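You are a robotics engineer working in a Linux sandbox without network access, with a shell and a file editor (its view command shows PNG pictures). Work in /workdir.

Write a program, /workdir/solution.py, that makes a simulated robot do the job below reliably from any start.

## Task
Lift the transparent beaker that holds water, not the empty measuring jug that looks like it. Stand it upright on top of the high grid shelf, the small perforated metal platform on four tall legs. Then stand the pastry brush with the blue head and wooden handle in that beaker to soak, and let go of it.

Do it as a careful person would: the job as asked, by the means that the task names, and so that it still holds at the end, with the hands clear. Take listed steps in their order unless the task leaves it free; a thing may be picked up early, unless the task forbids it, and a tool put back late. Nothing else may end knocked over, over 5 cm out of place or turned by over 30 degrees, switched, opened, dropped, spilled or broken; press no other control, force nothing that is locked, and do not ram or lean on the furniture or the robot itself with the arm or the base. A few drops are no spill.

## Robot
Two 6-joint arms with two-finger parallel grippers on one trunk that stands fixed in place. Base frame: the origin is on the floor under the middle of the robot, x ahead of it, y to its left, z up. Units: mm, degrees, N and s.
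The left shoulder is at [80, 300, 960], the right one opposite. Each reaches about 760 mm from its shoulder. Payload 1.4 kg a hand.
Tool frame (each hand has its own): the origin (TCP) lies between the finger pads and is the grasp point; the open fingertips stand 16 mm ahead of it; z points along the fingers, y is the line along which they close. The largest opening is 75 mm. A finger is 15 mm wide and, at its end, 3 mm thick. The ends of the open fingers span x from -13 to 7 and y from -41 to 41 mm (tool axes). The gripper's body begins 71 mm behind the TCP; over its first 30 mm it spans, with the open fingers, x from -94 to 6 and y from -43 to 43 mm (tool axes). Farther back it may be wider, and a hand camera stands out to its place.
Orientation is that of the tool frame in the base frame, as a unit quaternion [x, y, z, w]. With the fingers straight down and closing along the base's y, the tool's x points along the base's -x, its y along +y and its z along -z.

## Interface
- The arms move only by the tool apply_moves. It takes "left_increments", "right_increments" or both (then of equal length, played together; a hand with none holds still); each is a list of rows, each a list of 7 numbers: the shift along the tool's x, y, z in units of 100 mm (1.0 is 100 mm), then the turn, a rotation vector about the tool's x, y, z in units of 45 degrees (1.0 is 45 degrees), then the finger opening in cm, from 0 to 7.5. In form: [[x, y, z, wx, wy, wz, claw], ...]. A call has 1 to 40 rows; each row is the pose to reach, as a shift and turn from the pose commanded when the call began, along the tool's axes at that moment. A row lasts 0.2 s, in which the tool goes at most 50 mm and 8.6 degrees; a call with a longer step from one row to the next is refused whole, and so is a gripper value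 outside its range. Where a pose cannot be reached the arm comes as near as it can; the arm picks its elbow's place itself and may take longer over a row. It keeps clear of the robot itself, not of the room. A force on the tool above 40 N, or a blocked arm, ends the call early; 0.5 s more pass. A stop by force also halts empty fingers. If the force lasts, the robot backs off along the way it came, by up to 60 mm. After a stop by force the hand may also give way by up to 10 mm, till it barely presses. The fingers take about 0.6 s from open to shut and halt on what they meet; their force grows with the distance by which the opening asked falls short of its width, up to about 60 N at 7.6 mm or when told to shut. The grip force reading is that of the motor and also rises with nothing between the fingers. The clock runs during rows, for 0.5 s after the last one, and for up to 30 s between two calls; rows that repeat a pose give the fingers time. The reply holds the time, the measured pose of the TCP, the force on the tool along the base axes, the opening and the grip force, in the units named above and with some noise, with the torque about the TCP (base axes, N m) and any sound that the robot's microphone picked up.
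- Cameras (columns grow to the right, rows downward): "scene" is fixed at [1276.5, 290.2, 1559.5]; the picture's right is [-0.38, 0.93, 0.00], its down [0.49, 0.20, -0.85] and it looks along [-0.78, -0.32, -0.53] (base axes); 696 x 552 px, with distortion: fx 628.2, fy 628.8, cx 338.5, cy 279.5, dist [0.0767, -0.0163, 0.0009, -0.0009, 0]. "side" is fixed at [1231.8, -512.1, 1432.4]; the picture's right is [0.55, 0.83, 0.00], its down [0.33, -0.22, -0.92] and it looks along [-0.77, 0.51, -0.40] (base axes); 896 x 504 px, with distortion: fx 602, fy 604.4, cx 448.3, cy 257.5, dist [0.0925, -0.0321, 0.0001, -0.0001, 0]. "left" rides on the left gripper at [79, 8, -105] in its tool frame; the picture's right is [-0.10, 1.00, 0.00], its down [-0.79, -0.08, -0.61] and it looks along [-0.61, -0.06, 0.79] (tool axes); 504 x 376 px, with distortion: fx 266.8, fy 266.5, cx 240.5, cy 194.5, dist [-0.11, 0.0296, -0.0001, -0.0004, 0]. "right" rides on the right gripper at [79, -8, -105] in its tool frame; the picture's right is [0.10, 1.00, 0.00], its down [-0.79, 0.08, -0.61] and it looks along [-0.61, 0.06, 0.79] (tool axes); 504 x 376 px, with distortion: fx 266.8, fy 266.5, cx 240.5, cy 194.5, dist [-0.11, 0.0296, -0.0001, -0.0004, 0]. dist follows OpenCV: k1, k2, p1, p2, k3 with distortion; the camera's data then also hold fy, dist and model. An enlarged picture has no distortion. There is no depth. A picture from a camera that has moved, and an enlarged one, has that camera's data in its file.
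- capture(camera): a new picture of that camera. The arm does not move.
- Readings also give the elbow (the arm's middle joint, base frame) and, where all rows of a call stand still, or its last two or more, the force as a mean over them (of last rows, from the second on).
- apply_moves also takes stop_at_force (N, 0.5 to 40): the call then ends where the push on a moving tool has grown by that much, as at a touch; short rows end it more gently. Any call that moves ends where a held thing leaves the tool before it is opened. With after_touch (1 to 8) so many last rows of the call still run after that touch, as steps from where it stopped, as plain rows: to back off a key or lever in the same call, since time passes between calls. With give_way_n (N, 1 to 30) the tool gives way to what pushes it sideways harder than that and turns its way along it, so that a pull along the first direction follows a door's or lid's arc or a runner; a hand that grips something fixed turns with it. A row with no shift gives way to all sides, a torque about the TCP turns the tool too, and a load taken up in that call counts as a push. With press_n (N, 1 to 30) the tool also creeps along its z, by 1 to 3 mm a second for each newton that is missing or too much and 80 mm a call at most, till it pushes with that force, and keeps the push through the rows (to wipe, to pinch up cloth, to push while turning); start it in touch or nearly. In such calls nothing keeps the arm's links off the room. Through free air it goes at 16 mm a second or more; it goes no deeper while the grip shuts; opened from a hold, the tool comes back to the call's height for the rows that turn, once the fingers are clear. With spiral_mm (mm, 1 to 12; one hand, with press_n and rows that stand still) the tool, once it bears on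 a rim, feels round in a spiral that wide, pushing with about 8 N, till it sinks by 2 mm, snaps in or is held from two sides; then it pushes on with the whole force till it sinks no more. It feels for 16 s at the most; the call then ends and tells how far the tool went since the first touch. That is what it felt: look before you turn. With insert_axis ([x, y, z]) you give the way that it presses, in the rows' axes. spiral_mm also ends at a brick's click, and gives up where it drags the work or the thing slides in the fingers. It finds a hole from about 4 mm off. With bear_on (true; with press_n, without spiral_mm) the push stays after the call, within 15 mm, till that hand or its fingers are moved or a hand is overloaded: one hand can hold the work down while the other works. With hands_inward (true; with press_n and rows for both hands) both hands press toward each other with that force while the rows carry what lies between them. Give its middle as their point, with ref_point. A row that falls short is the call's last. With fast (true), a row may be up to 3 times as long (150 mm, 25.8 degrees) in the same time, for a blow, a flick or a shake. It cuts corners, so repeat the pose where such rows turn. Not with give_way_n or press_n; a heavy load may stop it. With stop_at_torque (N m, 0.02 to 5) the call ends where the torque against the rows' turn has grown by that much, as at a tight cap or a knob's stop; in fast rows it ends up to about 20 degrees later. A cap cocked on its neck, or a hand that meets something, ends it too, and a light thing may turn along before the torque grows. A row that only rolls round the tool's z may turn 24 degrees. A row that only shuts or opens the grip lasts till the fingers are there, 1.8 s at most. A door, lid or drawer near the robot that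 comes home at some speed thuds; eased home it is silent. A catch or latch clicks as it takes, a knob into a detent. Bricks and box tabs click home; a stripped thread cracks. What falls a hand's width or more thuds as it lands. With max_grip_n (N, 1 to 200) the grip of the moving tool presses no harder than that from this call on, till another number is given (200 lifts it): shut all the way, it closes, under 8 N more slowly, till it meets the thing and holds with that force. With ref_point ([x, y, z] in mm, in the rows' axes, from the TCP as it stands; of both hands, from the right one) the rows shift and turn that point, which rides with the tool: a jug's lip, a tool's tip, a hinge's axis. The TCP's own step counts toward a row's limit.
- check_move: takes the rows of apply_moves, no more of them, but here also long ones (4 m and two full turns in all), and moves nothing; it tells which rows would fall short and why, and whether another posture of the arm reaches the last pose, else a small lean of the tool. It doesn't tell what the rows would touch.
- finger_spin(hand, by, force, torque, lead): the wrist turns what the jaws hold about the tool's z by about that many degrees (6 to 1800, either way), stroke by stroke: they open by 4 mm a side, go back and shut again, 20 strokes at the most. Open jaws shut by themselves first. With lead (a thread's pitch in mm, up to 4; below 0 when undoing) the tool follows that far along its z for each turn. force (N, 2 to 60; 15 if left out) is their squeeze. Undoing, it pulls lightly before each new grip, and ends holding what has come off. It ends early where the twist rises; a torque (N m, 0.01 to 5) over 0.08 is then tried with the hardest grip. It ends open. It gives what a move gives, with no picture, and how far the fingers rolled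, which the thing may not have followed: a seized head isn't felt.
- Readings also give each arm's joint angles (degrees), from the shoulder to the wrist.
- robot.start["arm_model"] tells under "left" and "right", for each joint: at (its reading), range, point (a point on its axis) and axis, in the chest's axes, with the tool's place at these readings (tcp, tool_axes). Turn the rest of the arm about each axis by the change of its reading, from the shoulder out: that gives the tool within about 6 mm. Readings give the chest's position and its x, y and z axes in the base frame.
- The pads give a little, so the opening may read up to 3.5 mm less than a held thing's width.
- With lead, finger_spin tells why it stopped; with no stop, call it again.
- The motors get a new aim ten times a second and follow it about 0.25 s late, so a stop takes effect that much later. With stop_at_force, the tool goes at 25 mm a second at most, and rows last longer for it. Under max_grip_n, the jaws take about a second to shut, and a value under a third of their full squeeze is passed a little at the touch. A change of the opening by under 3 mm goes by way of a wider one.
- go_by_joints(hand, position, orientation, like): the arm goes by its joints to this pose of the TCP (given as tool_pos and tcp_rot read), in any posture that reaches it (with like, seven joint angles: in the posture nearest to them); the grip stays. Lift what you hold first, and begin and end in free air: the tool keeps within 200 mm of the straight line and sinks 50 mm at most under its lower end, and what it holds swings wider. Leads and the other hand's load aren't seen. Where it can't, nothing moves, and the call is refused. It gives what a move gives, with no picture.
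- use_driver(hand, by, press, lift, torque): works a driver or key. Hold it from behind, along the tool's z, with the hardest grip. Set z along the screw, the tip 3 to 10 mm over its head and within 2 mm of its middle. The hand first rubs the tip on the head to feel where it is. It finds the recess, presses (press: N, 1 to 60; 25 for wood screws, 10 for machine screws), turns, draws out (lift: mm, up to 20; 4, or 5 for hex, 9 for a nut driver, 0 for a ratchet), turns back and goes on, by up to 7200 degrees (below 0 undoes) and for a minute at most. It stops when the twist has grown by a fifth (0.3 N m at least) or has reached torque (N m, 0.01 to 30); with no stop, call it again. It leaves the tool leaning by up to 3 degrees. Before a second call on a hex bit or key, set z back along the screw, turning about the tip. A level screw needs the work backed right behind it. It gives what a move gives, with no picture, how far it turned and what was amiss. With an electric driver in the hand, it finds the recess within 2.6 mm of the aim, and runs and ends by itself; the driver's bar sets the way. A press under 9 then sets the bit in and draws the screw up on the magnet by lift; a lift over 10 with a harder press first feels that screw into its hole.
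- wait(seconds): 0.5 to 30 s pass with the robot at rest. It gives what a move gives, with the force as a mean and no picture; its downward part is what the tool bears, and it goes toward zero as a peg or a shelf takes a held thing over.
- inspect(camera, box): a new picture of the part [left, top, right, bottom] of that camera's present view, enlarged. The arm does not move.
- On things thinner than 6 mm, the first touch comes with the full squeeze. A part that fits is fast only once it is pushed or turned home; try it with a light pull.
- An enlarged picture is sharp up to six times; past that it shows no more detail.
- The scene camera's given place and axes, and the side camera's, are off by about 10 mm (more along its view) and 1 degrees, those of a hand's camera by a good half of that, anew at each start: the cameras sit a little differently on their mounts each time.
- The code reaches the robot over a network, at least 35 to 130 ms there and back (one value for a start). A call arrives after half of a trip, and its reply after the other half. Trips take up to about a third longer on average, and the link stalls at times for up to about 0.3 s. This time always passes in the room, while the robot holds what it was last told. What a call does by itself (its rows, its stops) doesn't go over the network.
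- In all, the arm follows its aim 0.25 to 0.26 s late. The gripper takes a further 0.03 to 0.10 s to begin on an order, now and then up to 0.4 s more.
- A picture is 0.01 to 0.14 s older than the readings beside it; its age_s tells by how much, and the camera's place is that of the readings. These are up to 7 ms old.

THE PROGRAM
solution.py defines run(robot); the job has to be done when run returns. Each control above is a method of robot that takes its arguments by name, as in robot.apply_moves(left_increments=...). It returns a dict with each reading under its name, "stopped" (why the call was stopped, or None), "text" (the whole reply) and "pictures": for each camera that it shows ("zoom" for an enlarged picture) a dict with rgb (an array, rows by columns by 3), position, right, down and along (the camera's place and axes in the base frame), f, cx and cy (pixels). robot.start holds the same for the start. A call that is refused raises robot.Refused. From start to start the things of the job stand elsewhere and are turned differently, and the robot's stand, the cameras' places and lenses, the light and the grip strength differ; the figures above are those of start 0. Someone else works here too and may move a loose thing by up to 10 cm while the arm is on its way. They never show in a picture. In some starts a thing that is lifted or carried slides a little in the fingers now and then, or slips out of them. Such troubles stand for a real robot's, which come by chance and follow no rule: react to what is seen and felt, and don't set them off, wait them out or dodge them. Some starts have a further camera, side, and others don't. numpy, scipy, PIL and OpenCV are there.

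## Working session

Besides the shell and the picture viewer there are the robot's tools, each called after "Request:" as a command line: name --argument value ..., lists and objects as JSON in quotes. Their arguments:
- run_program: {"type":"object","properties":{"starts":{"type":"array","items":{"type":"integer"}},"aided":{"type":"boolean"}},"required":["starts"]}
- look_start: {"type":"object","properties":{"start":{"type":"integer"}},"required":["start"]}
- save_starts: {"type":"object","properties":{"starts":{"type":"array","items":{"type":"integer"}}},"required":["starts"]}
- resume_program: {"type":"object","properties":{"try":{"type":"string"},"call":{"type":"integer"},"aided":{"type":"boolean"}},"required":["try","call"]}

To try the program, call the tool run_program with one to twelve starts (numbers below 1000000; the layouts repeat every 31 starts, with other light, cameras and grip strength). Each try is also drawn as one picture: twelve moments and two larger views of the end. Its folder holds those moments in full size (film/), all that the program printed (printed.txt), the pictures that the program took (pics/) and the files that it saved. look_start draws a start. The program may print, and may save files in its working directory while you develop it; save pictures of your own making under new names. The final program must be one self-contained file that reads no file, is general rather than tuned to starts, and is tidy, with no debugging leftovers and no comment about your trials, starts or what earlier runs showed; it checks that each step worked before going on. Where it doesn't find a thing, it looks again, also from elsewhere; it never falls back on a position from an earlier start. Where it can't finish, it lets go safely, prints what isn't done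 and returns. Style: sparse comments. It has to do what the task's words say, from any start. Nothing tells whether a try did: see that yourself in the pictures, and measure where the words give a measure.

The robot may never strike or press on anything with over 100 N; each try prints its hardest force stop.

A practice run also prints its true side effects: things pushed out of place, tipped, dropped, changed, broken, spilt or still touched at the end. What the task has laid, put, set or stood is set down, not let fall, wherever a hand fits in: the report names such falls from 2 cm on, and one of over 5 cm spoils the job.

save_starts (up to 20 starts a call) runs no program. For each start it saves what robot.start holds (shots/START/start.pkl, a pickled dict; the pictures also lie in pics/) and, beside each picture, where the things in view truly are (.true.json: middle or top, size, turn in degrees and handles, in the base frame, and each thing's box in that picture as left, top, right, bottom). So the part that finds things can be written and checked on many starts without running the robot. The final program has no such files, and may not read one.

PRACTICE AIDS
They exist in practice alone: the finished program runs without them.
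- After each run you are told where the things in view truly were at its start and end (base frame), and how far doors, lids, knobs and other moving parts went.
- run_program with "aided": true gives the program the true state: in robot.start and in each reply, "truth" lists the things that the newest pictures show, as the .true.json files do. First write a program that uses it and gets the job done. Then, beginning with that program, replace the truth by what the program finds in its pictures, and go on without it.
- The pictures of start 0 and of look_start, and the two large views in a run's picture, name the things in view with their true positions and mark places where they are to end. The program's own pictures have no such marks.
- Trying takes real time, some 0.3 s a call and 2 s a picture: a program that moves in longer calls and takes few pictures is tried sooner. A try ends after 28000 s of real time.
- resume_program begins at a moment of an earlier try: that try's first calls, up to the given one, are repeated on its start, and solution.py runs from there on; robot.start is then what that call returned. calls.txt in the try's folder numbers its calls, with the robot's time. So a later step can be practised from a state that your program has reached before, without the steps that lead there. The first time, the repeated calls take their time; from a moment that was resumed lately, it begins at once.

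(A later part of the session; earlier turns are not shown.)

```bash
cd /workdir && cat src/g_match.py src/h_survey.py
```

```text
# ---------------------------------------------------------------- telling things in pictures

def prepare(view, hand, lens):
    """Adds the maps that the matching reads: log brightness, the run of lines, and what the fingers leave free."""
    img = cv2.GaussianBlur(np.log(view.rgb.astype(np.float32) + 15), (0, 0), .7)
    fine = img - cv2.GaussianBlur(img, (0, 0), 4)
    gx, gy = cv2.Sobel(fine, -1, 1, 0) / 8, cv2.Sobel(fine, -1, 0, 1) / 8
    tensor = cv2.GaussianBlur(np.dstack([dot(gx, gx) - dot(gy, gy), 2 * dot(gx, gy), dot(gx, gx) + dot(gy, gy)]),
                              (0, 0), 1.1)
    norm = .65 * tensor[..., 2] + .45 * cv2.GaussianBlur(tensor[..., 2], (0, 0), 3.5)
    view.run = tensor[..., :2] / (norm + 3 * np.percentile(norm, 15) + 1e-4)[..., None]
    view.bright = img.mean(-1)
    view.free = np.ones(view.bright.shape, np.float32)
    tool = tool_balls(hand, view.opening)[:FINGERS]
    corners = tool[:, None, :3] + tool[:, None, 3:] * np.r_[np.eye(3), -np.eye(3)]
    for finger in lens.project(corners).reshape(2, -1, 2):
        cv2.fillConvexPoly(view.free, cv2.convexHull(finger.astype(np.int32)), 0)
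    view.free[int(lens.project([6, 0, -60])[1]):] = 0
    view.free[[0, -1]] = view.free[:, [0, -1]] = 0


def line_match(view, p, R, points, ways):
    """Per placing of a thing: how well lines of the picture run along its curves, and the share in sight."""
    P = p[:, None] + points @ inverse(R)
    uv = view.project(P)
    t = unit(view.project(P + .5 * ways @ inverse(R)) - uv)
    run, seen = sample(view.run, uv), sample(view.free, uv)
    score = run[..., 0] * (t[..., 1] ** 2 - t[..., 0] ** 2) - run[..., 1] * 2 * t[..., 0] * t[..., 1]
    return np.array([(score * seen).mean(1), seen.mean(1)])


def circle_match(view, p, R, radius, height, gap=0):
    turns = np.arange(gap + 2.5, 360 - gap, 5)
    return line_match(view, p, R, ring(radius, height, turns), heading(turns + 90))


def side_match(view, p, R):
    eye = apply(inverse(R), view.p - p)
    flare = (Beaker.RIM - Beaker.FOOT) / Beaker.HEIGHT
    half = np.degrees(np.arccos(np.clip((Beaker.FOOT + flare * eye[:, 2]) / length(eye[:, :2]), -1, 1)))
    side, height = combos([-1, 1], np.arange(8, 105, 6))
    out = heading(bearing(eye)[:, None] + side * half[:, None])
    return line_match(view, p, R, out * (Beaker.wall(height) - 1)[:, None] + height[:, None] * UP, UP + flare * out)


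def handle_match(view, p, R, blur=2.):
    """The same for the black handle, by the contrast across its outline."""
    axis = np.array([-Beaker.HANDLE, 0, 0])
    eye = apply(inverse(R), view.p - p) - axis
    side, height = combos([-1, 1], np.linspace(24, 98, 8))
    side, height = np.r_[side, [-.4, .4] * 2], np.r_[height, 18, 18, 104, 104]
    end = np.r_[[0] * 16, -1, -1, 1, 1][:, None]
    centre = axis + height[:, None] * UP
    ray = unit(centre - axis - eye[:, None])
    across = unit(np.cross(ray, UP))
    upward = np.cross(across, ray)
    edge = centre + Beaker.ROD * (side[:, None] * across + .6 * end * np.abs(ray[..., 2:]) * upward)
    out = np.where(end, end * upward, side[:, None] * across)
    uv = view.project(p[:, None] + np.stack([edge + blur * out, edge - blur * out, edge - 7 * out]) @ inverse(R))
    outer, inner, core = sample(view.bright, uv)
    seen = sample(view.free, uv[0])
    score = np.tanh((outer - np.maximum(inner, (inner + core) / 2)) / .3)
    return np.array([(score * seen).mean(1), seen.mean(1)])


def beaker_match(view, p, R, blur=2.5):
    """Evidence for beakers so placed: near 0 where they would be out of sight, below 0 where they are missing."""
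    grip = np.array([-Beaker.HANDLE, 0, 60])
    line = grip + unit(apply(inverse(R), view.p - p) - grip)[:, None] * np.arange(30, 130, 16)[:, None]
    behind = (from_post(line, 0 * UP, Beaker.RIM, Beaker.HEIGHT) < 3).any(1)
    parts = [(np.where(behind, .5, 1), .4, handle_match(view, p, R, blur)),
             (1.5, .25, circle_match(view, p, R, 54.5, 108.5, 25)), (.6, .25, side_match(view, p, R))]
    return sum(weight * (score - chance * seen) for weight, chance, (score, seen) in parts)


def shows_water(views, beaker):
    """Whether a level line stands out in the lower part of the beaker."""
    p, R = beaker.p[None], beaker.R[None]
    score, seen = np.transpose([sum(circle_match(view, p, R, Beaker.wall(z) - 2, z)[:, 0] for view in views)
                                for z in range(10, 68, 2)])
    score = score / (seen + .2)
    return (score[3:-3] - (score[:-6] + score[6:]) / 2).max() > .08


def refine(rate, thing, shift, turn, pivot=(0., 0., 0.), axes=np.eye(3)):
    """The best rated pose near the thing's own; shift and turn tell how far that may be off, about the pivot."""
    rng, spread, pivot = np.random.default_rng(0), np.r_[shift, turn], thing.at(pivot)

    def posed(x):
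        R = rotv(np.radians(x[..., 3:] * spread[3:]) @ axes.T)
        return pivot + x[..., :3] * spread[:3] @ axes.T + R @ (thing.p - pivot), R @ thing.R

    x, scatter = np.zeros(6), np.eye(6) * 1.3
    for count in (900, 400, 300, 300, 200, 200):
        tries = x + rng.normal(size=(count, 6)) @ scatter
        best = tries[np.argsort(.018 * dot(tries, tries) - rate(*posed(tries)))[:16]]
        x, scatter = best.mean(0), np.linalg.cholesky(1.5 * np.cov(best.T) + .1 * scatter.T @ scatter).T
    return type(thing)(*posed(x))


def distinct(points, scores, apart, count):
    """Indices of the best scores whose points lie apart."""
    order, kept = np.argsort(-scores), []
    while len(order) and len(kept) < count:
        kept.append(order[0])
        order = order[length(points[order] - points[order[0]]) > apart]
    return kept


def search_beaker(views, feet):
    """The likeliest beaker whose handle stands over one of these points."""
    def rate(p, R):
        return sum(beaker_match(view, p, R) for view in views)

    votes = np.zeros(len(feet))
    for view in views:
        uv = view.project(feet[:, None] + np.outer([35, 60, 85], UP))
        some = sample(view.bright, uv).max(1) < np.percentile(view.bright[view.free > 0], 55)
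        some &= sample(view.free, uv).mean(1) > .5
        if some.any():
            score, seen = handle_match(view, feet[some] + [Beaker.HANDLE, 0, 0], np.eye(3)[None], 4.)
            votes[some] += np.maximum(score - .4 * seen, 0)
    R = np.tile(spin(UP, np.arange(0, 360, 3)), (10, 1, 1))
    p = np.repeat(feet[distinct(feet, votes, 12, 10)], 120, 0) + Beaker.HANDLE * R[..., 0]
    found = [refine(rate, Beaker(p[k], R[k]), [3, 3, 1], [0, 0, 3]) for k in distinct(p, rate(p, R), 12, 3)]
    return max(found, key=lambda beaker: beaker.rated(rate))


# ---------------------------------------------------------------- looking around

def patch(half, height=0.):
    x, y = combos([-1, 0, 1], [-1, 0, 1])
    return np.c_[half * x, half * y, np.full(9, height)]


def find_shelf(scene):
    left, right = scene.arms
    for arm, y in [(right, -200), (right, -200), (right, -80), (left, 80), (right, -360), (left, 240)] * 2:
        scene.view_from(arm, patch(110) + [600, y, 1020], far=(260, 380), earlier=scene.views)
        if scene.shelf is not None:
            return
    raise Trouble('the grid shelf was not found')


def learn_arm(scene, arm):
    """Looks at the shelf from several postures, which shows how the arm's readings err."""
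    for _ in range(8):
        own = [view for view in scene.views if view.arm is arm]
        if sum(any(grid.whole for grid in view.grids) for view in own) >= 3:
            return
        scene.view_from(arm, scene.shelf.at(patch(70)), far=(190, 400), steep=(27, 85), earlier=own)
    if not arm.known:
        raise Trouble(f'the {arm.hand} camera did not see the shelf')


def park(scene, arm):
    scene.travel(arm, np.array([0., -5, 80, 70, 0, 0]))


def ground(scene, step, shelf=False):
    """Points of the table and the plate, and of the shelf if asked, that lie about within reach."""
    x, y, z = combos(np.arange(420, 930, step), np.arange(-600, 600, step), [0, PLATE_THICK])
    points = np.c_[x, y, z + scene.table()]
    x, y = combos(*[np.arange(-150, 151, step)] * 2)
    return np.r_[points, scene.shelf.p + np.c_[x, y, 0 * x]] if shelf else points


def find(scene, search, match, near, views=(), guess=None, steep=(20, 75), proof=None):
    """Looks around, first near the given point, until a thing has been seen well from two sides."""
    x, y = combos([580, 740], np.arange(-320, 321, 160))
    spots = np.c_[np.r_[near[0], x], np.r_[near[1], y], np.full(len(x) + 1, scene.table() + 40)]
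    spots, views, aimed = list(spots[np.argsort(length(spots - spots[0]))]) * 2, list(views), []

    def best():
        thing = search(views)
        return thing, [thing.rated(lambda p, R: match(view, p, R)) for view in views]

    if guess is None and views:
        guess, ratings = best()
        guess = guess if max(ratings) > .5 else None
    for turn in range(20):
        arms = scene.arms[::-1] if turn % 2 == 0 else scene.arms
        if guess is None:
            spot = spots.pop(0)
            targets, far = patch(100) + spot, (260, 400)
        else:
            targets, far = guess.at(guess.MARKS), (190, 350)
        view = scene.view_from(arms[0], targets, far, steep, aimed) or scene.view_from(arms[1], targets, far, steep, aimed)
        if view is None:
            guess = None
            continue
        views, aimed = views[-4:] + [view], aimed + [view] if guess is not None else []
        guess, ratings = best()
        if ratings[-1] < .3 or len(aimed) > 4:
            views, aimed = [view], []
            guess, ratings = best()
        good = [rating for view, rating in zip(views, ratings) if view in aimed and rating > .5]
        if len(good) >= 2 and ratings[-1] > .5 and sum(good) > 1.7 and (proof is None or proof(aimed, guess)):
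            return guess
        if max(ratings) < .5:
            guess = None
    return None
```

```bash
cd /workdir && cat src/k_beaker.py
```

```text
# ---------------------------------------------------------------- moving the beaker

FIRM = 4.  # the least merit of a grip that may carry the beaker to the shelf
EMPTY = 1.2  # fingers that shut below this hold nothing


def handle_grips():
    turn, pitch, height = combos(np.arange(-97.5, 98, 7.5), [5, 10, 15, 20, 25, 30], [62, 70, 78, 86])
    p, R = np.c_[0 * height - Beaker.HANDLE, 0 * height, height], tool_rot(turn, pitch)
    tool = tool_balls('right', 34.)
    P = p[:, None] + tool[:, :3] @ inverse(R)
    gap = np.minimum(Beaker.from_wall(P) - 4, Beaker.from_bridge(P)) - tool[:, 3]
    ok = (gap[:, :FINGERS].min(1) > 0) & (gap[:, FINGERS:].min(1) > 6)
    merit = 10 - np.abs(turn) / 40 - np.abs(pitch - 18) / 20 - np.abs(height - 70) / 16
    return SimpleNamespace(p=p[ok], R=R[ok], merit=merit[ok], back=(12 * UP - 65 * heading(turn))[ok], ready=R[ok],
                           opening=34.)


def rim_grips():
    """One finger dips inside and the two pinch the wall; a flatter hand and a nearer spot save reach."""
    place, way, pitch, ahead = combos(np.arange(0, 360, 5), [-1, 1], [7, 10, 12.5, 15, 17.5, 20, 22.5, 25, 30], [17, 11, 5])
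    along, depth = heading(place + 90 * way), np.minimum(42 * np.tan(np.radians(pitch)), 23)[:, None]
    R = spin(heading(place + 90), 6.2) @ tool_rot(place + 90 * way, pitch)
    p = ring(55.3 - (42 - ahead[:, None]) ** 2 / 216, Beaker.HEIGHT - depth, place) + ahead[:, None] * along - R @ [6, 0, 16]
    tool = tool_balls('right', 24.)
    P = p[:, None] + tool[:, :3] @ inverse(R)
    gap = np.min([Beaker.from_spout(P), Beaker.from_bridge(P), Beaker.from_handle(P)], 0) - tool[:, 3]
    ok = (gap.min(1) > 3) & ((Beaker.from_wall(P) - tool[:, 3])[:, FINGERS:].min(1) > 6)
    merit = np.interp(pitch, [7, 15, 20, 25, 30], [0, 3.5, 5, 6.5, 7]) - np.maximum(8 - gap.min(1), 0) / 10
    merit = np.where(ahead < 17, np.minimum(merit, FIRM) - (17 - ahead) / 7, merit)
    return SimpleNamespace(p=p[ok], R=R[ok], merit=merit[ok], back=((depth + 20) * UP - 28 * along)[ok],
                           ready=tool_rot(place + 90 * way, pitch / 3)[ok], opening=24.)


def comfort(scene, arm, p, R, opening, held=None, but=None):
    """Rates poses by their room to joint limits and obstacles: 0 is ample, -inf is not possible."""
    q, free = arm.solve(p, R)
    out, ok = np.full(free.shape, -np.inf), free > 0
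    gap = scene.gaps(arm, q[ok], opening, held, but, alone=True).min(-1)
    out[ok] = np.where(gap > 7, np.minimum(gap - 20, 0) / 13 + np.minimum(free[ok] - 10, 0) / 10, -np.inf)
    return out


def ranked_grips(scene, beaker):
    """The grips that can be taken on a beaker standing there, the best first."""
    found = []
    for arm in scene.arms:
        for kind in (handle_grips(), rim_grips()):
            ease = np.min([comfort(scene, arm, beaker.at(p), beaker.R @ R, kind.opening, but=scene.beaker)
                           for p, R in ((kind.p, kind.R), (kind.p + kind.back, kind.ready))], 0)
            found += [SimpleNamespace(arm=arm, p=kind.p[k], R=kind.R[k], back=kind.back[k], ready=kind.ready[k],
                                      opening=kind.opening, merit=kind.merit[k], score=kind.merit[k] + ease[k])
                      for k in np.flatnonzero(ease > -np.inf)]
    return sorted(found, key=lambda grip: -grip.score)


def stands(scene, grip, feet, turns, hover):
    """Rates places where this grip could set the beaker down and leave it."""
    R = spin(UP, turns)
    return np.min([comfort(scene, grip.arm, feet + R @ (grip.p + step), R @ grip.R, grip.opening, but=scene.beaker)
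                   for step in (0 * UP, hover * UP, grip.back)], 0)


def shelf_stand(scene, grip):
    turns, nearer = combos(np.arange(0, 360, 5), [0, 12])
    feet = scene.shelf.p + nearer[:, None] * heading(bearing(BASE[grip.arm.hand] - scene.shelf.p))
    ease = stands(scene, grip, feet, turns, 40) - nearer / 8
    swing = np.abs(grip.arm.solve(feet + spin(UP, turns) @ grip.p, spin(UP, turns) @ grip.R)[0][:, 4])
    k = np.argmax(ease - swing / 100)
    return Beaker(feet[k], spin(UP, turns[k])), ease[k]


def plan_shelving(scene, beaker):
    """The best firm grip together with a stand on the shelf, or None."""
    best, score = None, -np.inf
    grips = [grip for grip in ranked_grips(scene, beaker) if grip.merit >= FIRM]
    for arm in scene.arms:
        for grip in [grip for grip in grips if grip.arm is arm][:120]:
            if grip.score > score:
                stand, ease = shelf_stand(scene, grip)
                if grip.score + ease > score:
                    best, score = (grip, stand), grip.score + ease
    return best


def plan_shift(scene):
    """A grip that only just reaches, and a stand nearby from which a firm one can take over."""
    beaker = scene.beaker
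    x, y, turns = combos(np.arange(-90, 1, 15), np.arange(-60, 61, 15), np.arange(-45, 46, 15))
    feet, turns = beaker.p + np.c_[x, y, 0 * x], turns + bearing(beaker.R[:, 0])
    P = feet[:, None] + (Beaker.BALLS[:, :3] + 30 * UP) @ inverse(spin(UP, turns))
    ok = (scene.from_fixtures(P) - Beaker.BALLS[:, 3]).min(1) > 25
    ok &= scene.from_fixtures(feet[:, None] + ring(36, -2, np.arange(0, 360, 45))).max(1) < 0
    feet, turns = feet[ok], turns[ok]
    nearest = min(BASE.values(), key=lambda base: length(base - scene.shelf.p))
    far = np.minimum(length(feet - nearest), length(feet - .8 * Beaker.HANDLE * heading(turns) - nearest))
    fallback = None
    for grip in ranked_grips(scene, beaker)[:6]:
        rating = 10 * stands(scene, grip, feet, turns, 15) - far - length(feet - beaker.p) / 4
        for k in np.argsort(-rating)[:60:6]:
            if rating[k] > -np.inf:
                plan = grip, Beaker(feet[k], spin(UP, turns[k]))
                if plan_shelving(scene, plan[1]):
                    return plan
                fallback = fallback or plan
    return fallback


def find_beaker(scene, near, views=(), guess=None):
    scene.beaker, feet = None, ground(scene, 3, shelf=scene.been_high)
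    scene.beaker = find(scene, lambda views: search_beaker(views, feet), beaker_match, near, views, guess,
                        proof=shows_water)
    if scene.beaker is None:
        raise Trouble('the beaker of water was not found')


def sight_beaker(scene, grip, beaker, shift, turn):
    """The beaker as the gripping hand's camera sees it, or None if it is not about where it should be."""
    view = scene.look(grip.arm)

    def rate(p, R):
        return beaker_match(view, p, R, 1.5)

    beaker = refine(rate, beaker, shift, turn, grip.p)
    handle, in_sight = handle_match(view, beaker.p[None], beaker.R[None])[:, 0]
    scene.note('sight', view, beaker, rate, handle, in_sight)
    by_handle = Beaker.from_handle(grip.p) < 0
    return None if beaker.rated(rate) < .22 or by_handle and handle < .6 * in_sight - .1 else beaker


def hand_poses(grip, states):
    """Where the hand is for upright beakers given as x, y, z and turn."""
    R = spin(UP, states[..., 3])
    return states[..., :3] + R @ grip.p, R @ grip.R


def beaker_way(scene, grip, stand, lift):
    """From where the beaker stands: up, across to that height above the new stand, and down."""
    arm, source = grip.arm, scene.beaker
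    held = source.seen_from(source.at(grip.p), source.R @ grip.R)

    def gaps(states):
        q, free = arm.solve(*hand_poses(grip, states))
        return np.minimum(scene.gaps(arm, q, 10., held, source).min(-1), np.where(free < -.5, -999, 20 + 6 * free))

    start = np.r_[source.p, bearing(source.R[:, 0])]
    end = np.r_[stand.p, start[3] + wrap(bearing(stand.R[:, 0]) - start[3])]
    raised = start + np.r_[min(lift, 30) * (UP + .3 * heading(bearing(BASE[arm.hand] - source.p))), 0]
    way = scene.route(raised, end + [0, 0, lift, 0], np.array([70., 70, 70, 25]), gaps,
                      (40, 25, 12) if lift > 20 else (10,))
    if way is None:
        raise Trouble('no free way for the beaker')
    return np.r_[[start], way, [end]]


def sight_held(scene, grip):
    return sight_beaker(scene, grip, grip.arm.held.carried(*grip.arm.pose()), [4, 4, 6], [4, 4, 4])


def holds_well(scene, grip):
    seen = sight_held(scene, grip)
    if seen is None or grip.merit < FIRM:
        return seen is not None
    return ((grip.arm.pose()[0] - seen.p) @ seen.R - grip.p)[2] < 9 and angle(seen.R[:, 2], UP) < 11


def righted(scene, grip, state):
    """The hand's pose that brings the beaker, as it now hangs, to its stand, as upright as the arm can."""
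    arm, seen = grip.arm, sight_held(scene, grip)
    p, R = arm.pose()
    for share in (1, .5, 0) if seen else ():
        turn = rotv(share * np.cross(seen.R[:, 2], UP))
        low = Beaker.FOOT * length((turn @ seen.R)[:2, 2])
        pose = state[:3] + low * UP + turn @ (p - seen.p), turn @ R
        if comfort(scene, arm, pose[0] + np.outer([0, 20], UP), np.array([pose[1]] * 2), arm.opening).min() > -np.inf:
            return pose
    return hand_poses(grip, state)


def set_down(scene, grip, state):
    """Lowers the beaker till its stand bears it, and lets go."""
    arm = grip.arm
    height = max((arm.pose()[0] - hand_poses(grip, state)[0])[2], 0)
    p, R = righted(scene, grip, state)
    arm.line(p + height * UP, R, .3)
    scene.note('hover')
    arm.line(p, R, .15)
    if arm.opening < EMPTY:
        raise Trouble('the beaker left the fingers')
    arm.held, arm.trim = None, np.zeros(6)
    scene.beaker = Beaker(state[:3], spin(UP, state[3]))
    arm.line(p - 4 * UP, R, .05)
    arm.line(arm.pose()[0] * UP + p * [1, 1, 0], R, .1)
    scene.note('borne')
    arm.grip(grip.opening)


def carry(scene, grip, way):
    """Takes the gripped beaker along the way in short legs; if the hold fails early, it goes back."""
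    arm, least = grip.arm, min(.5 * grip.arm.opening, grip.arm.opening - 1.5)
    legs = [np.linspace(a, b, int(length(b - a) / 70) + 2)[1:] for a, b in zip(way[1:-2], way[2:-1])]
    states, passed = np.concatenate([way[:2]] + legs), 0
    try:
        for passed, (a, b) in enumerate(zip(states, states[1:])):
            scene.been_high |= b[2] > scene.shelf.p[2]
            arm.follow(*hand_poses(grip, np.linspace(a, b, 30)), .5 if passed else .2)
            if not passed:
                arm.settle(*hand_poses(grip, b), 4.)
                scene.note('raised')
            if arm.opening < least and passed < len(states) / 2 or not (passed or holds_well(scene, grip)):
                raise Trouble('the beaker is not held well')
        arm.settle(*hand_poses(grip, states[-1]), 3.)
    except Trouble:
        if arm.opening >= EMPTY:
            for state in states[1:passed + 1][::-1]:
                arm.line(*hand_poses(grip, state), .4)
            set_down(scene, grip, way[0])
        raise
    set_down(scene, grip, way[-1])


def move_beaker(scene, grip, stand, lift):
    arm = grip.arm

    def pose(share=0.):
        return scene.beaker.at(grip.p + share * grip.back), scene.beaker.R @ (grip.ready if share == 1 else grip.R)

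    def check():
        scene.beaker = sight_beaker(scene, grip, scene.beaker, [3, 3, 3], [0, 0, 1.5])
        if scene.beaker is None:
            raise Trouble('the beaker is no longer where it was seen')

    park(scene, scene.other(arm))
    arm.grip(grip.opening)
    scene.travel(arm, arm.solve(*pose(1))[0])
    arm.settle(*pose(1), 2.)
    check()
    try:
        arm.line(*pose(.1), .3)
        arm.settle(*pose())
        check()
        arm.settle(*pose())
        way = beaker_way(scene, grip, stand, lift)
        arm.grip(0.)
        scene.note('shut')
        if not EMPTY < arm.opening < grip.opening - 9:
            raise Trouble('the fingers did not get the beaker')
        arm.held, scene.beaker = scene.beaker.seen_from(*pose()), None
        carry(scene, grip, way)
    finally:
        arm.held = None
        arm.grip(grip.opening)
        p, R = arm.pose()
        arm.line(p + R @ grip.R.T @ grip.back, R, .3)


def shelve_beaker(scene):
    near, views, guess = np.array([700., 0.]), scene.views, None
    for _ in range(9):
        find_beaker(scene, near, views, guess)
        off = np.abs((scene.beaker.p - scene.shelf.p) @ scene.shelf.R)
        scene.note('found')
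        if off[2] < 10 and off[:2].max() < SHELF_HALF - Beaker.FOOT - 3:
            return
        plan = plan_shelving(scene, scene.beaker)
        lift = 40 if plan else 12
        plan = plan or plan_shift(scene)
        if plan is None:
            raise Trouble('the beaker is out of reach')
        near, views = scene.beaker.p, ()
        scene.note('plan', *plan)
        try:
            move_beaker(scene, *plan, lift)
        except Trouble as trouble:
            print(trouble)
        guess = scene.beaker
    raise Trouble('the beaker could not be put on the shelf')
```

```bash
cd /workdir && cat src/m_brush.py tmp/pl3.py fake.py tmp/dev_common.py tmp/test_cup.py tmp/data.py summ.py
```

```text
# ---------------------------------------------------------------- grips on the brush, and poses for it

BRUSH_OPENING = 36.
NEAR_END = 150.  # a grip beyond this place on the handle stays above the beaker's rim
LEAN = 27.


def brush_grips(places, pitches, leans, lying):
    place, way, pitch, lean = combos(places, [0, 180], pitches, leans)
    R = spin([1., 0, 0], lean) @ tool_rot(way, pitch)
    if lying:
        corner = np.c_[np.clip(.7 * (90 - pitch) - 1, -8, 6), 0 * pitch, 0 * pitch + 16]
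        p = np.c_[place, 0 * place, np.abs(lean) / 7 - Brush.THICK / 2] - apply(R, corner)
    else:
        p = np.outer(place, [1, 0, 0]) - R @ [-3, 0, 5]
    return SimpleNamespace(p=p, R=R, place=place, pitch=pitch, lean=lean)


def in_hand(p, R):
    """The brush in the frame of a tool that has this pose in the brush's own frame."""
    return Brush(np.zeros(3), np.eye(3)).seen_from(p, R)


def tool_for(held, p, R):
    """The tool's poses that give the held thing these poses."""
    R = R @ held.R.T
    return p - R @ held.p, R


def best_dip(scene, arm, held):
    """The pose, head down and leaning in the beaker, to which this hold can best bring the brush."""
    side, twist = combos(np.arange(0, 360, 15), np.arange(0, 360, 15))
    R = spin(UP, side) @ spin([0., 1, 0], LEAN - 90) @ spin([1., 0, 0], twist)
    low = np.abs(R[:, 2, 1]) * Brush.WIDE / 2 + np.abs(R[:, 2, 2]) * Brush.THICK / 2
    p = scene.beaker.p - 14 * heading(side) + np.outer(low + 6, UP)
    at, turn = tool_for(held, p, R)
    ease = np.zeros(len(p))
    for step in (0, 120 * UP, 50 * UP, -75 * turn[..., 2]):
        ok = ease > -np.inf
        ease[ok] = np.minimum(ease[ok], comfort(scene, arm, (at + step)[ok], turn[ok], BRUSH_OPENING, but=scene.brush))
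    q = arm.solve(at + 120 * UP, turn)[0]
    ease -= np.maximum(50 - q[:, 2], 0) / 40 + np.abs(q[:, 4:]).sum(1) / 400
    k = ease.argmax()
    return Brush(p[k], R[k]), ease[k]


def hands_apart(giver, held, taker, p, R):
    """The gap between the two hands for grips of the taker, given in the brush's frame, while each comes or goes."""
    def cloud(arm, p, R):
        tool = tool_balls(arm.hand, BRUSH_OPENING)
        tool = np.r_[tool, tool - [0, 0, 28, 0], tool - [0, 0, 56, 0]]
        return p[..., None, :] + tool[:, :3] @ inverse(R), tool[:, 3]

    (theirs, r0), (ours, r1) = cloud(giver, -held.p @ held.R, held.R.T), cloud(taker, p, R)
    gap = (cdist(ours.reshape(-1, 3), theirs) - r0).min(1).reshape(len(p), -1) - r1
    return np.minimum(gap.min(1), (Brush.distance(ours) - r1)[:, FINGERS:TOOL_BALLS].min(1))


def takers_grips(scene, arm):
    """Grips in free air with their merit: those that can dip the brush, or else some that leave its end free."""
    grips = brush_grips([182], [50, 65, 80, 95, 110, 125], [0, 90, 180, 270], False)
    ease = np.repeat([best_dip(scene, arm, in_hand(p, R))[1] for p, R in zip(grips.p[::4], grips.R[::4])], 4)
    grips.dips = ease.max() > -np.inf
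    if not grips.dips:
        grips, ease = brush_grips([85], [50, 65, 80, 95, 110, 125], [0, 90, 180, 270], False), -3
        grips.dips = False
    grips.merit = ease - np.abs(grips.pitch - 90) / 100 - (grips.lean % 180 > 0) / 4
    return grips


def plan_handover(scene, giver, held, grips, over):
    """The taker's grip and a pose of the brush, about over that point, where the two hands can meet."""
    taker = scene.other(giver)
    merit = grips.merit + np.interp(hands_apart(giver, held, taker, grips.p, grips.R), [8, 9, 25], [-1e3, -1, 0])
    q = scene.rng.uniform([-45, -25, 48, -70, -68, -95], [45, 70, 125, 70, 68, 95], (40000, 6))
    q[:, 0] += bearing(over - BASE[taker.hand])
    p, R = fk(taker.hand, q)
    ok = (length((p - over)[:, :2]) < 260) & (p[:, 2] > over[2] + 70) & (p[:, 2] < over[2] + 380)
    q, p, R, best = q[ok], p[ok], R[ok], None
    for k in np.argsort(-merit)[:10]:
        if merit[k] < -100 or best and merit[k] < best.score:
            break
        turn = R @ grips.R[k].T
        tip = p - turn @ grips.p[k]
        pose, middle = tool_for(held, tip, turn), tip + turn @ [100, 0, 0]
        (own, free), ready = giver.solve(*pose), taker.solve(p - 55 * R[..., 2], R)
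        free = np.min([free, ready[1], giver.solve(pose[0] - 55 * pose[1][..., 2], pose[1])[1], own[:, 2] - 35], 0)
        score = merit[k] + np.minimum(free - 14, 0) / 12 - length(middle - over - 170 * UP) / 200
        some = [j for j in np.argsort(np.where(free > 3, -score, np.inf))[:60] if free[j] > 3]
        for j in some:
            if best and score[j] < best.score:
                break
            (ours, r0), (theirs, r1) = balls(giver.hand, own[j], 20.), balls(taker.hand, np.array([q[j], ready[0][j]]), 20.)
            apart = cdist(ours, theirs.reshape(-1, 3)).reshape(len(r0), 2, -1).min(1) - r0[:, None] - r1
            apart[:TOOL_BALLS, :TOOL_BALLS] = np.inf
            room = min(scene.gaps(giver, own[j], 20., held, scene.brush, True).min(), apart.min(),
                       scene.gaps(taker, np.array([q[j], ready[0][j]]), BRUSH_OPENING, None, scene.brush, True).min())
            if room > 30:
                best = SimpleNamespace(score=score[j], p=grips.p[k], R=grips.R[k], brush=Brush(tip[j], turn[j]))
    return best


def plan_pick(scene):
    """The best grip on the lying brush from which it can get into the beaker, directly or by way of the other hand."""
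    brush, picks = scene.brush, []
    grips = brush_grips([75, 90, 105, 120, 160, 180], np.r_[42:60:3, 60:121:10], [-18, -12, -6, 0, 6, 12, 18], True)
    merit = -(grips.lean / 9) ** 2 - np.maximum(55 - grips.pitch, 0) / 12 - np.abs(grips.place - 100) / 80
    p, R = brush.at(grips.p), brush.R @ grips.R
    for arm in scene.arms:
        q, free = arm.solve(p, R)
        for lift in (lift_step(arm, brush.p, 35), lift_step(arm, brush.p, 60)):
            free = np.minimum(free, arm.solve(p + lift, R)[1] + 2)
        ok = np.flatnonzero(free > 0)
        gap = scene.gaps(arm, q[ok], BRUSH_OPENING, None, brush, True)
        P, radii = balls(arm.hand, q[ok], BRUSH_OPENING)
        gap = np.minimum(gap, brush.away(P) - radii + 3)
        ease = np.minimum(gap[:, FINGERS:].min(1) - 14, 0) / 8 + np.minimum(free[ok] - 10, 0) / 10
        fits = (gap[:, FINGERS:].min(1) > 4) & (gap[:, :FINGERS].min(1) > -8)
        picks += [SimpleNamespace(arm=arm, p=grips.p[k], R=grips.R[k], place=grips.place[k], score=merit[k] + e)
                  for k, e in zip(ok[fits], ease[fits])]
    picks.sort(key=lambda pick: -pick.score)
    takes = {arm: takers_grips(scene, arm) for arm in scene.arms}
    direct = [(pick.score + best_dip(scene, pick.arm, in_hand(pick.p, pick.R))[1], pick)
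              for pick in picks if pick.place > NEAR_END and takes[pick.arm].dips][:60]
    score, pick = max(direct + [(-np.inf, None)], key=lambda entry: entry[0])
    if score > -3.5:
        return pick
    for dips in (True, False):
        useful = [one for one in picks if takes[scene.other(one.arm)].dips == dips and (one.place < NEAR_END) == dips]
        for one in useful[:8]:
            if one.score - 2 > score and plan_handover(scene, one.arm, in_hand(one.p, one.R),
                                                       takes[scene.other(one.arm)], brush.at(Brush.MIDDLE)):
                return one
    return pick if score > -np.inf else None


def lift_step(arm, p, height):
    return height * (UP + .3 * heading(bearing(BASE[arm.hand] - p)))
import sys; sys.path.insert(0,'.')
from fake import *
import fake
def stage(n):
    sc=staged(n); plan=plan_shelving(sc,sc.beaker)
    sc.beaker=plan[1] if plan else Beaker(sc.shelf.p,spin(UP,60)); return sc
def describe(sc):
    t=time.time(); pick=plan_pick(sc)
    if pick is None: print('NONE'); return
    held=in_hand(pick.p,pick.R); z=pick.R[:,2]
    print(pick.arm.hand,'at',pick.place,'phi %.0f lean %.0f score %.1f'%(angle(z,[1,0,0]),np.degrees(np.arctan2(z[1],-z[2])),pick.score),end=' ')
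    if pick.place>NEAR_END and best_dip(sc,pick.arm,held)[1]>-np.inf: print('DIRECT %.1f'%best_dip(sc,pick.arm,held)[1],end=' ')
    else:
        o=sc.other(pick.arm); h=plan_handover(sc,pick.arm,held,takers_grips(sc,o),sc.brush.at(Brush.MIDDLE))
        d,e=best_dip(sc,o,in_hand(h.p,h.R))
        print('hand %.1f'%h.score,h.brush.at([100,0,0]),'take',round(h.p[0]),'phi %.0f'%angle(h.R[:,2],[1,0,0]),'dip %.1f'%e,end=' ')
    print('t %.1f'%(time.time()-t))
if __name__=='__main__':
  for n in map(int,sys.argv[1:]) if sys.argv[1:] else range(31):
    sc=stage(n); print(n,sc.brush.at([103,0,0])[:2],round(bearing(sc.brush.R[:,0])),end=' '); describe(sc)
"""Kinematic stand-in for offline planning checks."""
import sys,time,glob,pickle; sys.path.insert(0,'/workdir')
from dev import *
from summ import truth
exec(''.join(open(f).read() for f in sorted(glob.glob('/workdir/src/[a-x]_*.py'))))
np.set_printoptions(suppress=True,linewidth=220,precision=1)
class Fake:
    class Refused(Exception): pass
    def __init__(s,n):
        s.start=pickle.load(open(f'/workdir/shots/{n}/start.pkl','rb')); s.t=0; s.calls=0
        s.P={h:(np.array(s.start[h+'_tool_pos']),Rotation.from_quat(s.start[h+'_tcp_rot']).as_matrix()) for h in HANDS}; s.o={h:75. for h in HANDS}
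    def reply(s):
        r={'stopped':None}
        for h in HANDS: r.update({h+'_tool_pos':s.P[h][0],h+'_tcp_rot':Rotation.from_matrix(s.P[h][1]).as_quat(),h+'_opening':s.o[h],h+'_force':np.zeros(3)})
        return r
    def apply_moves(s,**k):
        for h in HANDS:
            if h+'_increments' in k:
                r=np.array(k[h+'_increments']); assert len(r)<=40; d=np.diff(np.r_[np.zeros((1,6)),r[:,:6]],axis=0)
                assert length(d[:,:3]).max()<.5 and length(d[:,3:]).max()*45<8.6,(length(d[:,:3]).max(),length(d[:,3:]).max()*45)
                p,R=s.P[h]; s.P[h]=p+R@r[-1,:3]*100,R@rotv(r[-1,3:6]*np.pi/4); s.o[h]=r[-1,6]*10; s.t+=.2*len(r)+.5; s.calls+=1
        return s.reply()
    def wait(s,seconds): s.t+=seconds; return s.reply()
def true_things(T):
    b=T['transparent beaker']; c=np.array(b['centre'])+13*heading(b['yaw']); c[2]=b['foot_top_z'][0]
    r=T['pastry brush']; e=heading(r['yaw'])
    return Beaker(c,spin(UP,b['yaw'])),Brush(np.array(r['centre'])+103*e-.5*UP,spin(UP,r['yaw']+180))
def staged(n,cls=None):
    sc=(cls or Scene)(Fake(n)); T=truth(n)
    sc.shelf=Thing(T['high grid shelf']['top'],np.eye(3)); sc.plate=np.array([38,102,-999.]),np.array([400,292,-168.])
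    sc.beaker,sc.brush=true_things(T)
    for a in sc.arms:
        a.known=True; a.follow(*fk(a.hand,np.linspace(a.joints(),[0,-5,80,70,0,0],30)))
    return sc


import pickle, time
np.set_printoptions(suppress=True,linewidth=220,precision=1)
def truth_of(r): return {t['name']: t for t in r['truth']}
def true_beaker(T):
    b=T['transparent beaker']; c=np.array(b['centre'])+13*heading(b['yaw']); c[2]=b['foot_top_z'][0]
    return Beaker(c,spin(UP,b['yaw']))
def true_brush(T):
    r=T['pastry brush']; e=heading(r['yaw'])
    return Brush(np.array(r['centre'])+103*e-.5*UP,spin(UP,r['yaw']+180))
def dump(scene,**more):
    pickle.dump(dict(views=[dict(rgb=v.rgb,position=v.p,right=v.R[:,0],down=v.R[:,1],along=v.R[:,2],f=v.f[0],fy=v.f[1],cx=v.c[0],cy=v.c[1],dist=v.dist,hand=v.arm.hand,read=v.read,opening=v.opening,tool=v.arm.true(v.read,v.arm.errors,v.load),tag=getattr(v,'tag',''),T=getattr(v,'T',None)) for v in scene.views],
        shelf=(scene.shelf.p,scene.shelf.R) if scene.shelf else None,plate=scene.plate,errors=[a.errors for a in scene.arms],**more),open('views.pkl','wb'))
def note(sc,tag,*a):
    if tag=='plan':
        grip,stand=a; print('plan',grip.arm.hand,grip.opening,grip.p,'pitch',round(np.degrees(np.arcsin(-grip.R[2,2]))),round(grip.merit,1),round(grip.score,1),stand.p,round(bearing(stand.R[:,0]))); return
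    if tag=='sight':
        v,b,rate,h,s=a; v.tag='sight'; v.T=dict(sc.T); old=sc.beaker or v.arm.held.carried(*v.arm.pose()); print('    sight ev %.2f handle %.2f/%.2f'%(b.rated(rate),h,s),'moved',b.p-old.p,'tilt %.0f'%angle(b.R[:,2],UP)); return
    for cam in ('scene','side'):
        if cam in sc.robot.start['pictures']: sc.T.update(truth_of(sc.robot.capture(camera=cam)))
    b=sc.T['transparent beaker']; print('   ',tag,*[b[k] for k in ('yaw','tilt')],sc.T.get('beaker',{}).get('top'),end=' ')
    if tag=='found': print('seen',sc.beaker.at([0,0,4])-sc.off,round(bearing(sc.beaker.R[:,0])),'views',len(sc.views),end='')
    for arm in sc.arms:
        if arm.held: print('thinks',arm.held.carried(*arm.pose()).at([0,0,4])-sc.off,end='')
        if arm.claw==0 and arm.opening>1: print(' open',arm.opening,end='')
    print(flush=True)
Scene.note=note
def run(robot):
    sc=Scene(robot); sc.T=T=truth_of(robot.start)
    find_shelf(sc)
    for arm in sc.arms[::-1]:
        learn_arm(sc,arm); park(sc,arm)
    sc.off=sc.shelf.p-T['high grid shelf']['top']; print('off',sc.off,len(sc.views))
    try: shelve_beaker(sc)
    finally: dump(sc,T=T,off=sc.off)
import sys,glob,pickle; sys.path.insert(0,'/workdir')
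from fake import *
def cup_truth(T,off):
    b=T['transparent beaker']; c=np.array(b['centre'])+13*heading(b['yaw']); 
    if 'beaker' in T and abs(T['beaker']['yaw']-b['yaw'])<1: c=np.array(T['beaker']['top'])-4*UP
    else: c[2]-=55
    return Beaker(c+off,spin(UP,b['yaw'])),b['tilt']
def load(pattern):
    out=[]
    for f in sorted(glob.glob('/workdir/runs/'+pattern+'/views.pkl')):
        D=pickle.load(open(f,'rb')); vs=[]
        for d in D['views']:
            v=View(d); v.tag=d['tag']; v.T=d['T']; v.hand=d['hand']; v.opening=d['opening']; v.tool=d['tool']; v.read=d['read']; v.run=f.split('/')[-2]; vs.append(v)
        out.append((f.split('/')[-2],D,vs))
    return out
def draw_cup(img,v,b,s=1,col=(0,255,0)):
    for P in (ring(55,110,np.arange(0,360,10)),ring(43,0,np.arange(0,360,15)),np.array([[-86.5,0,z] for z in range(18,110,10)])):
        for u in v.project(b.at(P)): cv2.circle(img,tuple(np.round((u+.5)*s-.5).astype(int)),1,col,-1)
def sheet(imgs,name,cols=3):
    while len(imgs)%cols: imgs=imgs+[0*imgs[0]]
    cv2.imwrite(name,np.vstack([np.hstack(imgs[i:i+cols]) for i in range(0,len(imgs),cols)])[...,::-1])
def label(img,t): cv2.putText(img,t,(4,14),0,.45,(255,0,255),1,cv2.LINE_AA); return img
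import json,glob,pickle,os,numpy as np
def truth(s):
    seen={}
    for f in glob.glob(f'shots/{s}/pics/*.true.json'):
        for t in json.load(open(f))['things']: seen[t['name']]=t
    return seen
if __name__=='__main__':
  for s in sorted(map(int,os.listdir('shots'))):
    st=pickle.load(open(f'shots/{s}/start.pkl','rb'))
    T=truth(s)
    b=T['transparent beaker'];sh=T['high grid shelf'];br=T['pastry brush']
    y=np.radians(b['yaw']); ax=np.array(b['centre'][:2])+13*np.array([np.cos(y),np.sin(y)])
    h=np.array(b['handles'][0][:2])
    R=np.array([60,-300]);L=np.array([60,300])
    n=np.linalg.norm
    print(s,'side' in st['pictures'],'shelf',sh['top'],'cup',ax.round(),'yaw',b['yaw'],'dR %.0f dL %.0f hR %.0f hL %.0f'%(n(ax-R),n(ax-L),n(h-R),n(h-L)),'brush',br['centre'],br['yaw'],'bR %.0f bL %.0f'%(n(br['handles'][0][:2]-R),n(br['handles'][0][:2]-L)),[k for k in T if k not in('transparent beaker','high grid shelf','pastry brush','beaker','measuring cup') and 'wax' not in k])
```

View /workdir/start0/pics/000_scene.png

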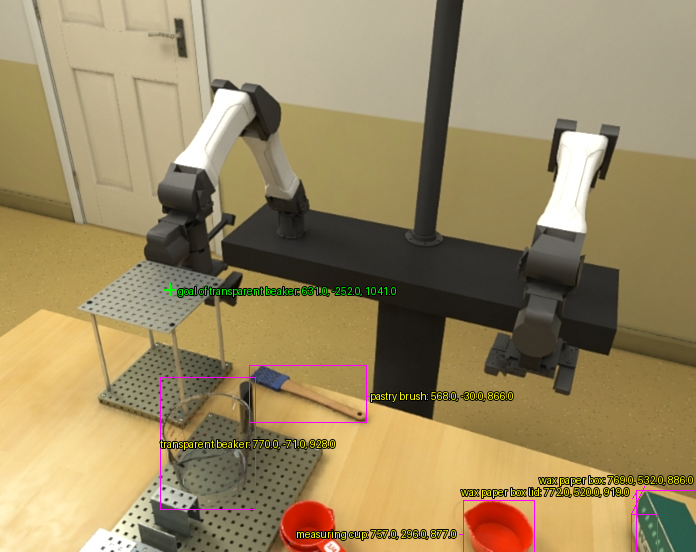

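```bash
cd /workdir && python summ.py | cut -c1-220; ls runs | tail -30; cat tmp/v3.py
```

```text
0 True shelf [631.0, -252.0, 1041.0] cup [783. -72.] yaw -4.0 dR 758 dL 813 hR 679 hL 734 brush [568.0, -30.0, 866.0] -98.0 bR 598 bL 590 []
1 True shelf [581.0, -252.0, 1041.0] cup [681. -84.] yaw 173.0 dR 657 dL 730 hR 736 hL 809 brush [518.0, 99.0, 866.0] -79.0 bR 628 bL 480 []
2 True shelf [631.0, -252.0, 1041.0] cup [775. -58.] yaw 91.0 dR 755 dL 799 hR 734 hL 843 brush [620.0, 103.0, 866.0] -104.0 bR 720 bL 591 []
3 True shelf [581.0, -152.0, 1041.0] cup [673.  10.] yaw -100.0 dR 687 dL 678 hR 743 hL 662 brush [553.0, 108.0, 866.0] -81.0 bR 660 bL 511 []
4 True shelf [631.0, -202.0, 1041.0] cup [750.  -5.] yaw 0.0 dR 750 dL 754 hR 671 hL 676 brush [576.0, 167.0, 866.0] 103.0 bR 678 bL 552 []
5 True shelf [581.0, -252.0, 1041.0] cup [705. -70.] yaw 47.0 dR 684 dL 744 hR 609 hL 729 brush [547.0, 101.0, 866.0] 83.0 bR 603 bL 537 []
6 True shelf [631.0, -202.0, 1041.0] cup [764. -20.] yaw -26.0 dR 757 dL 773 hR 702 hL 687 brush [590.0, 22.0, 866.0] -76.0 bR 633 bL 574 []
7 True shelf [581.0, -152.0, 1041.0] cup [701.  12.] yaw -36.0 dR 713 dL 702 hR 677 hL 618 brush [554.0, 94.0, 866.0] -96.0 bR 659 bL 526 []
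8 True shelf [631.0, -202.0, 1041.0] cup [720. -23.] yaw 173.0 dR 716 dL 735 hR 792 hL 817 brush [592.0, 96.0, 866.0] -86.0 bR 686 bL 555 []
9 True shelf [581.0, -152.0, 1041.0] cup [734.  12.] yaw -143.0 dR 742 dL 733 hR 827 hL 778 brush [601.0, 216.0, 866.0] 139.0 bR 752 bL 580 []
10 True shelf [581.0, -252.0, 1041.0] cup [704. -81.] yaw -20.0 dR 680 dL 749 hR 615 hL 664 brush [523.0, -32.0, 866.0] 103.0 bR 525 bL 600 []
11 True shelf [581.0, -202.0, 1041.0] cup [703. -38.] yaw -25.0 dR 694 dL 726 hR 639 hL 641 brush [591.0, 183.0, 866.0] -171.0 bR 750 bL 580 []
12 True shelf [581.0, -152.0, 1041.0] cup [700.  45.] yaw 0.0 dR 727 dL 689 hR 652 hL 609 brush [617.0, 230.0, 866.0] 75.0 bR 736 bL 557 []
13 True shelf [581.0, -202.0, 1041.0] cup [700.  -5.] yaw 0.0 dR 705 dL 709 hR 627 hL 632 brush [579.0, 176.0, 866.0] -79.0 bR 725 bL 519 []
14 True shelf [631.0, -252.0, 1041.0] cup [750. -55.] yaw 0.0 dR 732 dL 776 hR 651 hL 700 brush [588.0, -45.0, 866.0] 87.0 bR 569 bL 651 []
15 True shelf [581.0, -202.0, 1041.0] cup [712. -18.] yaw -24.0 dR 710 dL 725 hR 655 hL 639 brush [527.0, 50.0, 866.0] 98.0 bR 566 bL 553 []
16 True shelf [581.0, -252.0, 1041.0] cup [707. -92.] yaw -87.0 dR 679 dL 756 hR 707 hL 712 brush [520.0, 28.0, 866.0] -90.0 bR 588 bL 516 []
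17 True shelf [581.0, -202.0, 1041.0] cup [700.  -5.] yaw 0.0 dR 705 dL 709 hR 627 hL 632 brush [523.0, 141.0, 866.0] 94.0 bR 615 bL 506 []
18 True shelf [631.0, -202.0, 1041.0] cup [764. -15.] yaw 106.0 dR 760 dL 771 hR 756 hL 829 brush [598.0, 31.0, 866.0] 96.0 bR 616 bL 623 []
19 True shelf [581.0, -252.0, 1041.0] cup [709. -91.] yaw 1.0 dR 682 dL 758 hR 600 hL 686 brush [565.0, 90.0, 866.0] -14.0 bR 615 bL 509 []
20 True shelf [581.0, -252.0, 1041.0] cup [688. -64.] yaw -169.0 dR 671 dL 726 hR 756 hL 793 brush [585.0, 101.0, 866.0] 33.0 bR 622 bL 539 []
21 True shelf [581.0, -252.0, 1041.0] cup [ 669. -102.] yaw -86.0 dR 640 dL 730 hR 667 hL 681 brush [516.0, 57.0, 866.0] 88.0 bR 555 bL 535 []
22 True shelf [631.0, -202.0, 1041.0] cup [750.  -5.] yaw 0.0 dR 750 dL 754 hR 671 hL 676 brush [580.0, 77.0, 866.0] 78.0 bR 614 bL 575 []
23 True shelf [631.0, -252.0, 1041.0] cup [752. -94.] yaw -104.0 dR 722 dL 796 hR 770 hL 777 brush [628.0, 95.0, 866.0] -174.0 bR 726 bL 638 []
24 True shelf [581.0, -202.0, 1041.0] cup [734. -37.] yaw 1.0 dR 724 dL 753 hR 644 hL 678 brush [595.0, 32.0, 866.0] 91.0 bR 611 bL 618 []
25 True shelf [581.0, -202.0, 1041.0] cup [687. -14.] yaw -179.0 dR 689 dL 701 hR 769 hL 779 brush [519.0, 39.0, 866.0] -85.0 bR 591 bL 507 []
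26 True shelf [581.0, -202.0, 1041.0] cup [713. -34.] yaw -147.0 dR 705 dL 734 hR 791 hL 781 brush [535.0, 12.0, 866.0] -72.0 bR 580 bL 527 []
27 True shelf [581.0, -252.0, 1041.0] cup [718. -69.] yaw 25.0 dR 697 dL 754 hR 612 hL 707 brush [526.0, -14.0, 866.0] 73.0 bR 518 bL 574 []
28 True shelf [631.0, -152.0, 1041.0] cup [794.  46.] yaw 15.0 dR 811 dL 776 hR 726 hL 706 brush [567.0, 183.0, 866.0] -103.0 bR 733 bL 522 []
29 True shelf [581.0, -202.0, 1041.0] cup [680. -27.] yaw 159.0 dR 677 dL 701 hR 742 hL 787 brush [582.0, 187.0, 866.0] 76.0 bR 682 bL 534 []
30 True shelf [581.0, -202.0, 1041.0] cup [707.  11.] yaw 177.0 dR 718 dL 709 hR 794 hL 790 brush [520.0, 46.0, 866.0] 98.0 bR 558 bL 549 []
009_start28
009_start5
009_start9
010_start20
011_start20
012_start12
012_start28
012_start3
013_start29
014_start20
014_start29
015_start0
015_start28
015_start3
015_start5
016_start16
016_start18
016_start2
016_start21
016_start26
016_start9
017_start0
017_start2
017_start29
018_start0
018_start18
018_start2
018_start23
018_start29
018_start8
from data import *
R=load('01[56]_*')
def prep(v):
    lens=copy.copy(v); p,Rt=v.tool; lens.p,lens.R=(v.p-p)@Rt,Rt.T@v.R; prepare(v,v.hand,lens); v.lens=lens
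S=[]
for n,D,V in R:
    for v in V:
        prep(v)
        if v.tag=='find':
            b,t=cup_truth(v.T,D['off'])
            if t<2: S.append((v,b))
def m(f,*a):
    r=np.array([f(v,b.p[None],b.R[None],*a)[:,0] for v,b in S]); return r[:,0].sum()/r[:,1].sum()
if __name__=='__main__':
    np.set_printoptions(precision=2)
    print('rim');
    for z in (104,106,107,108,109,110,112): print(z,np.array([m(circle_match,r,z,30) for r in (52,53,54,55,56,57,58)]))
    print('water');
    for z in range(26,50,2): print(z,np.array([m(circle_match,r,z) for r in (40,42,43,44,45,46,48)]))
    print('foot');
    for z in range(0,8,2): print(z,np.array([m(circle_match,r,z) for r in (36,38,40,42,44)]))
    print('side',m(side_match),'handle',[m(handle_match,b) for b in (1,1.5,2,3,4)])
    v,b=S[3]; im=v.rgb.copy(); im[v.free<.5]//=2; im[v.free<.5,0]+=80
    v2=[v for v in R[5][2] if v.tag=='check'][1]; im2=v2.rgb.copy(); im2[v2.free<.5,0]=120
    a=lambda v:cv2.cvtColor(np.dstack([np.degrees(np.arctan2(v.run[...,1],v.run[...,0]))%360/2,255+0*v.bright,255*length(v.run)]).astype(np.uint8),cv2.COLOR_HSV2RGB)
    sheet([im,a(v),im2,a(v2)],'tmp/m.png',2)
```

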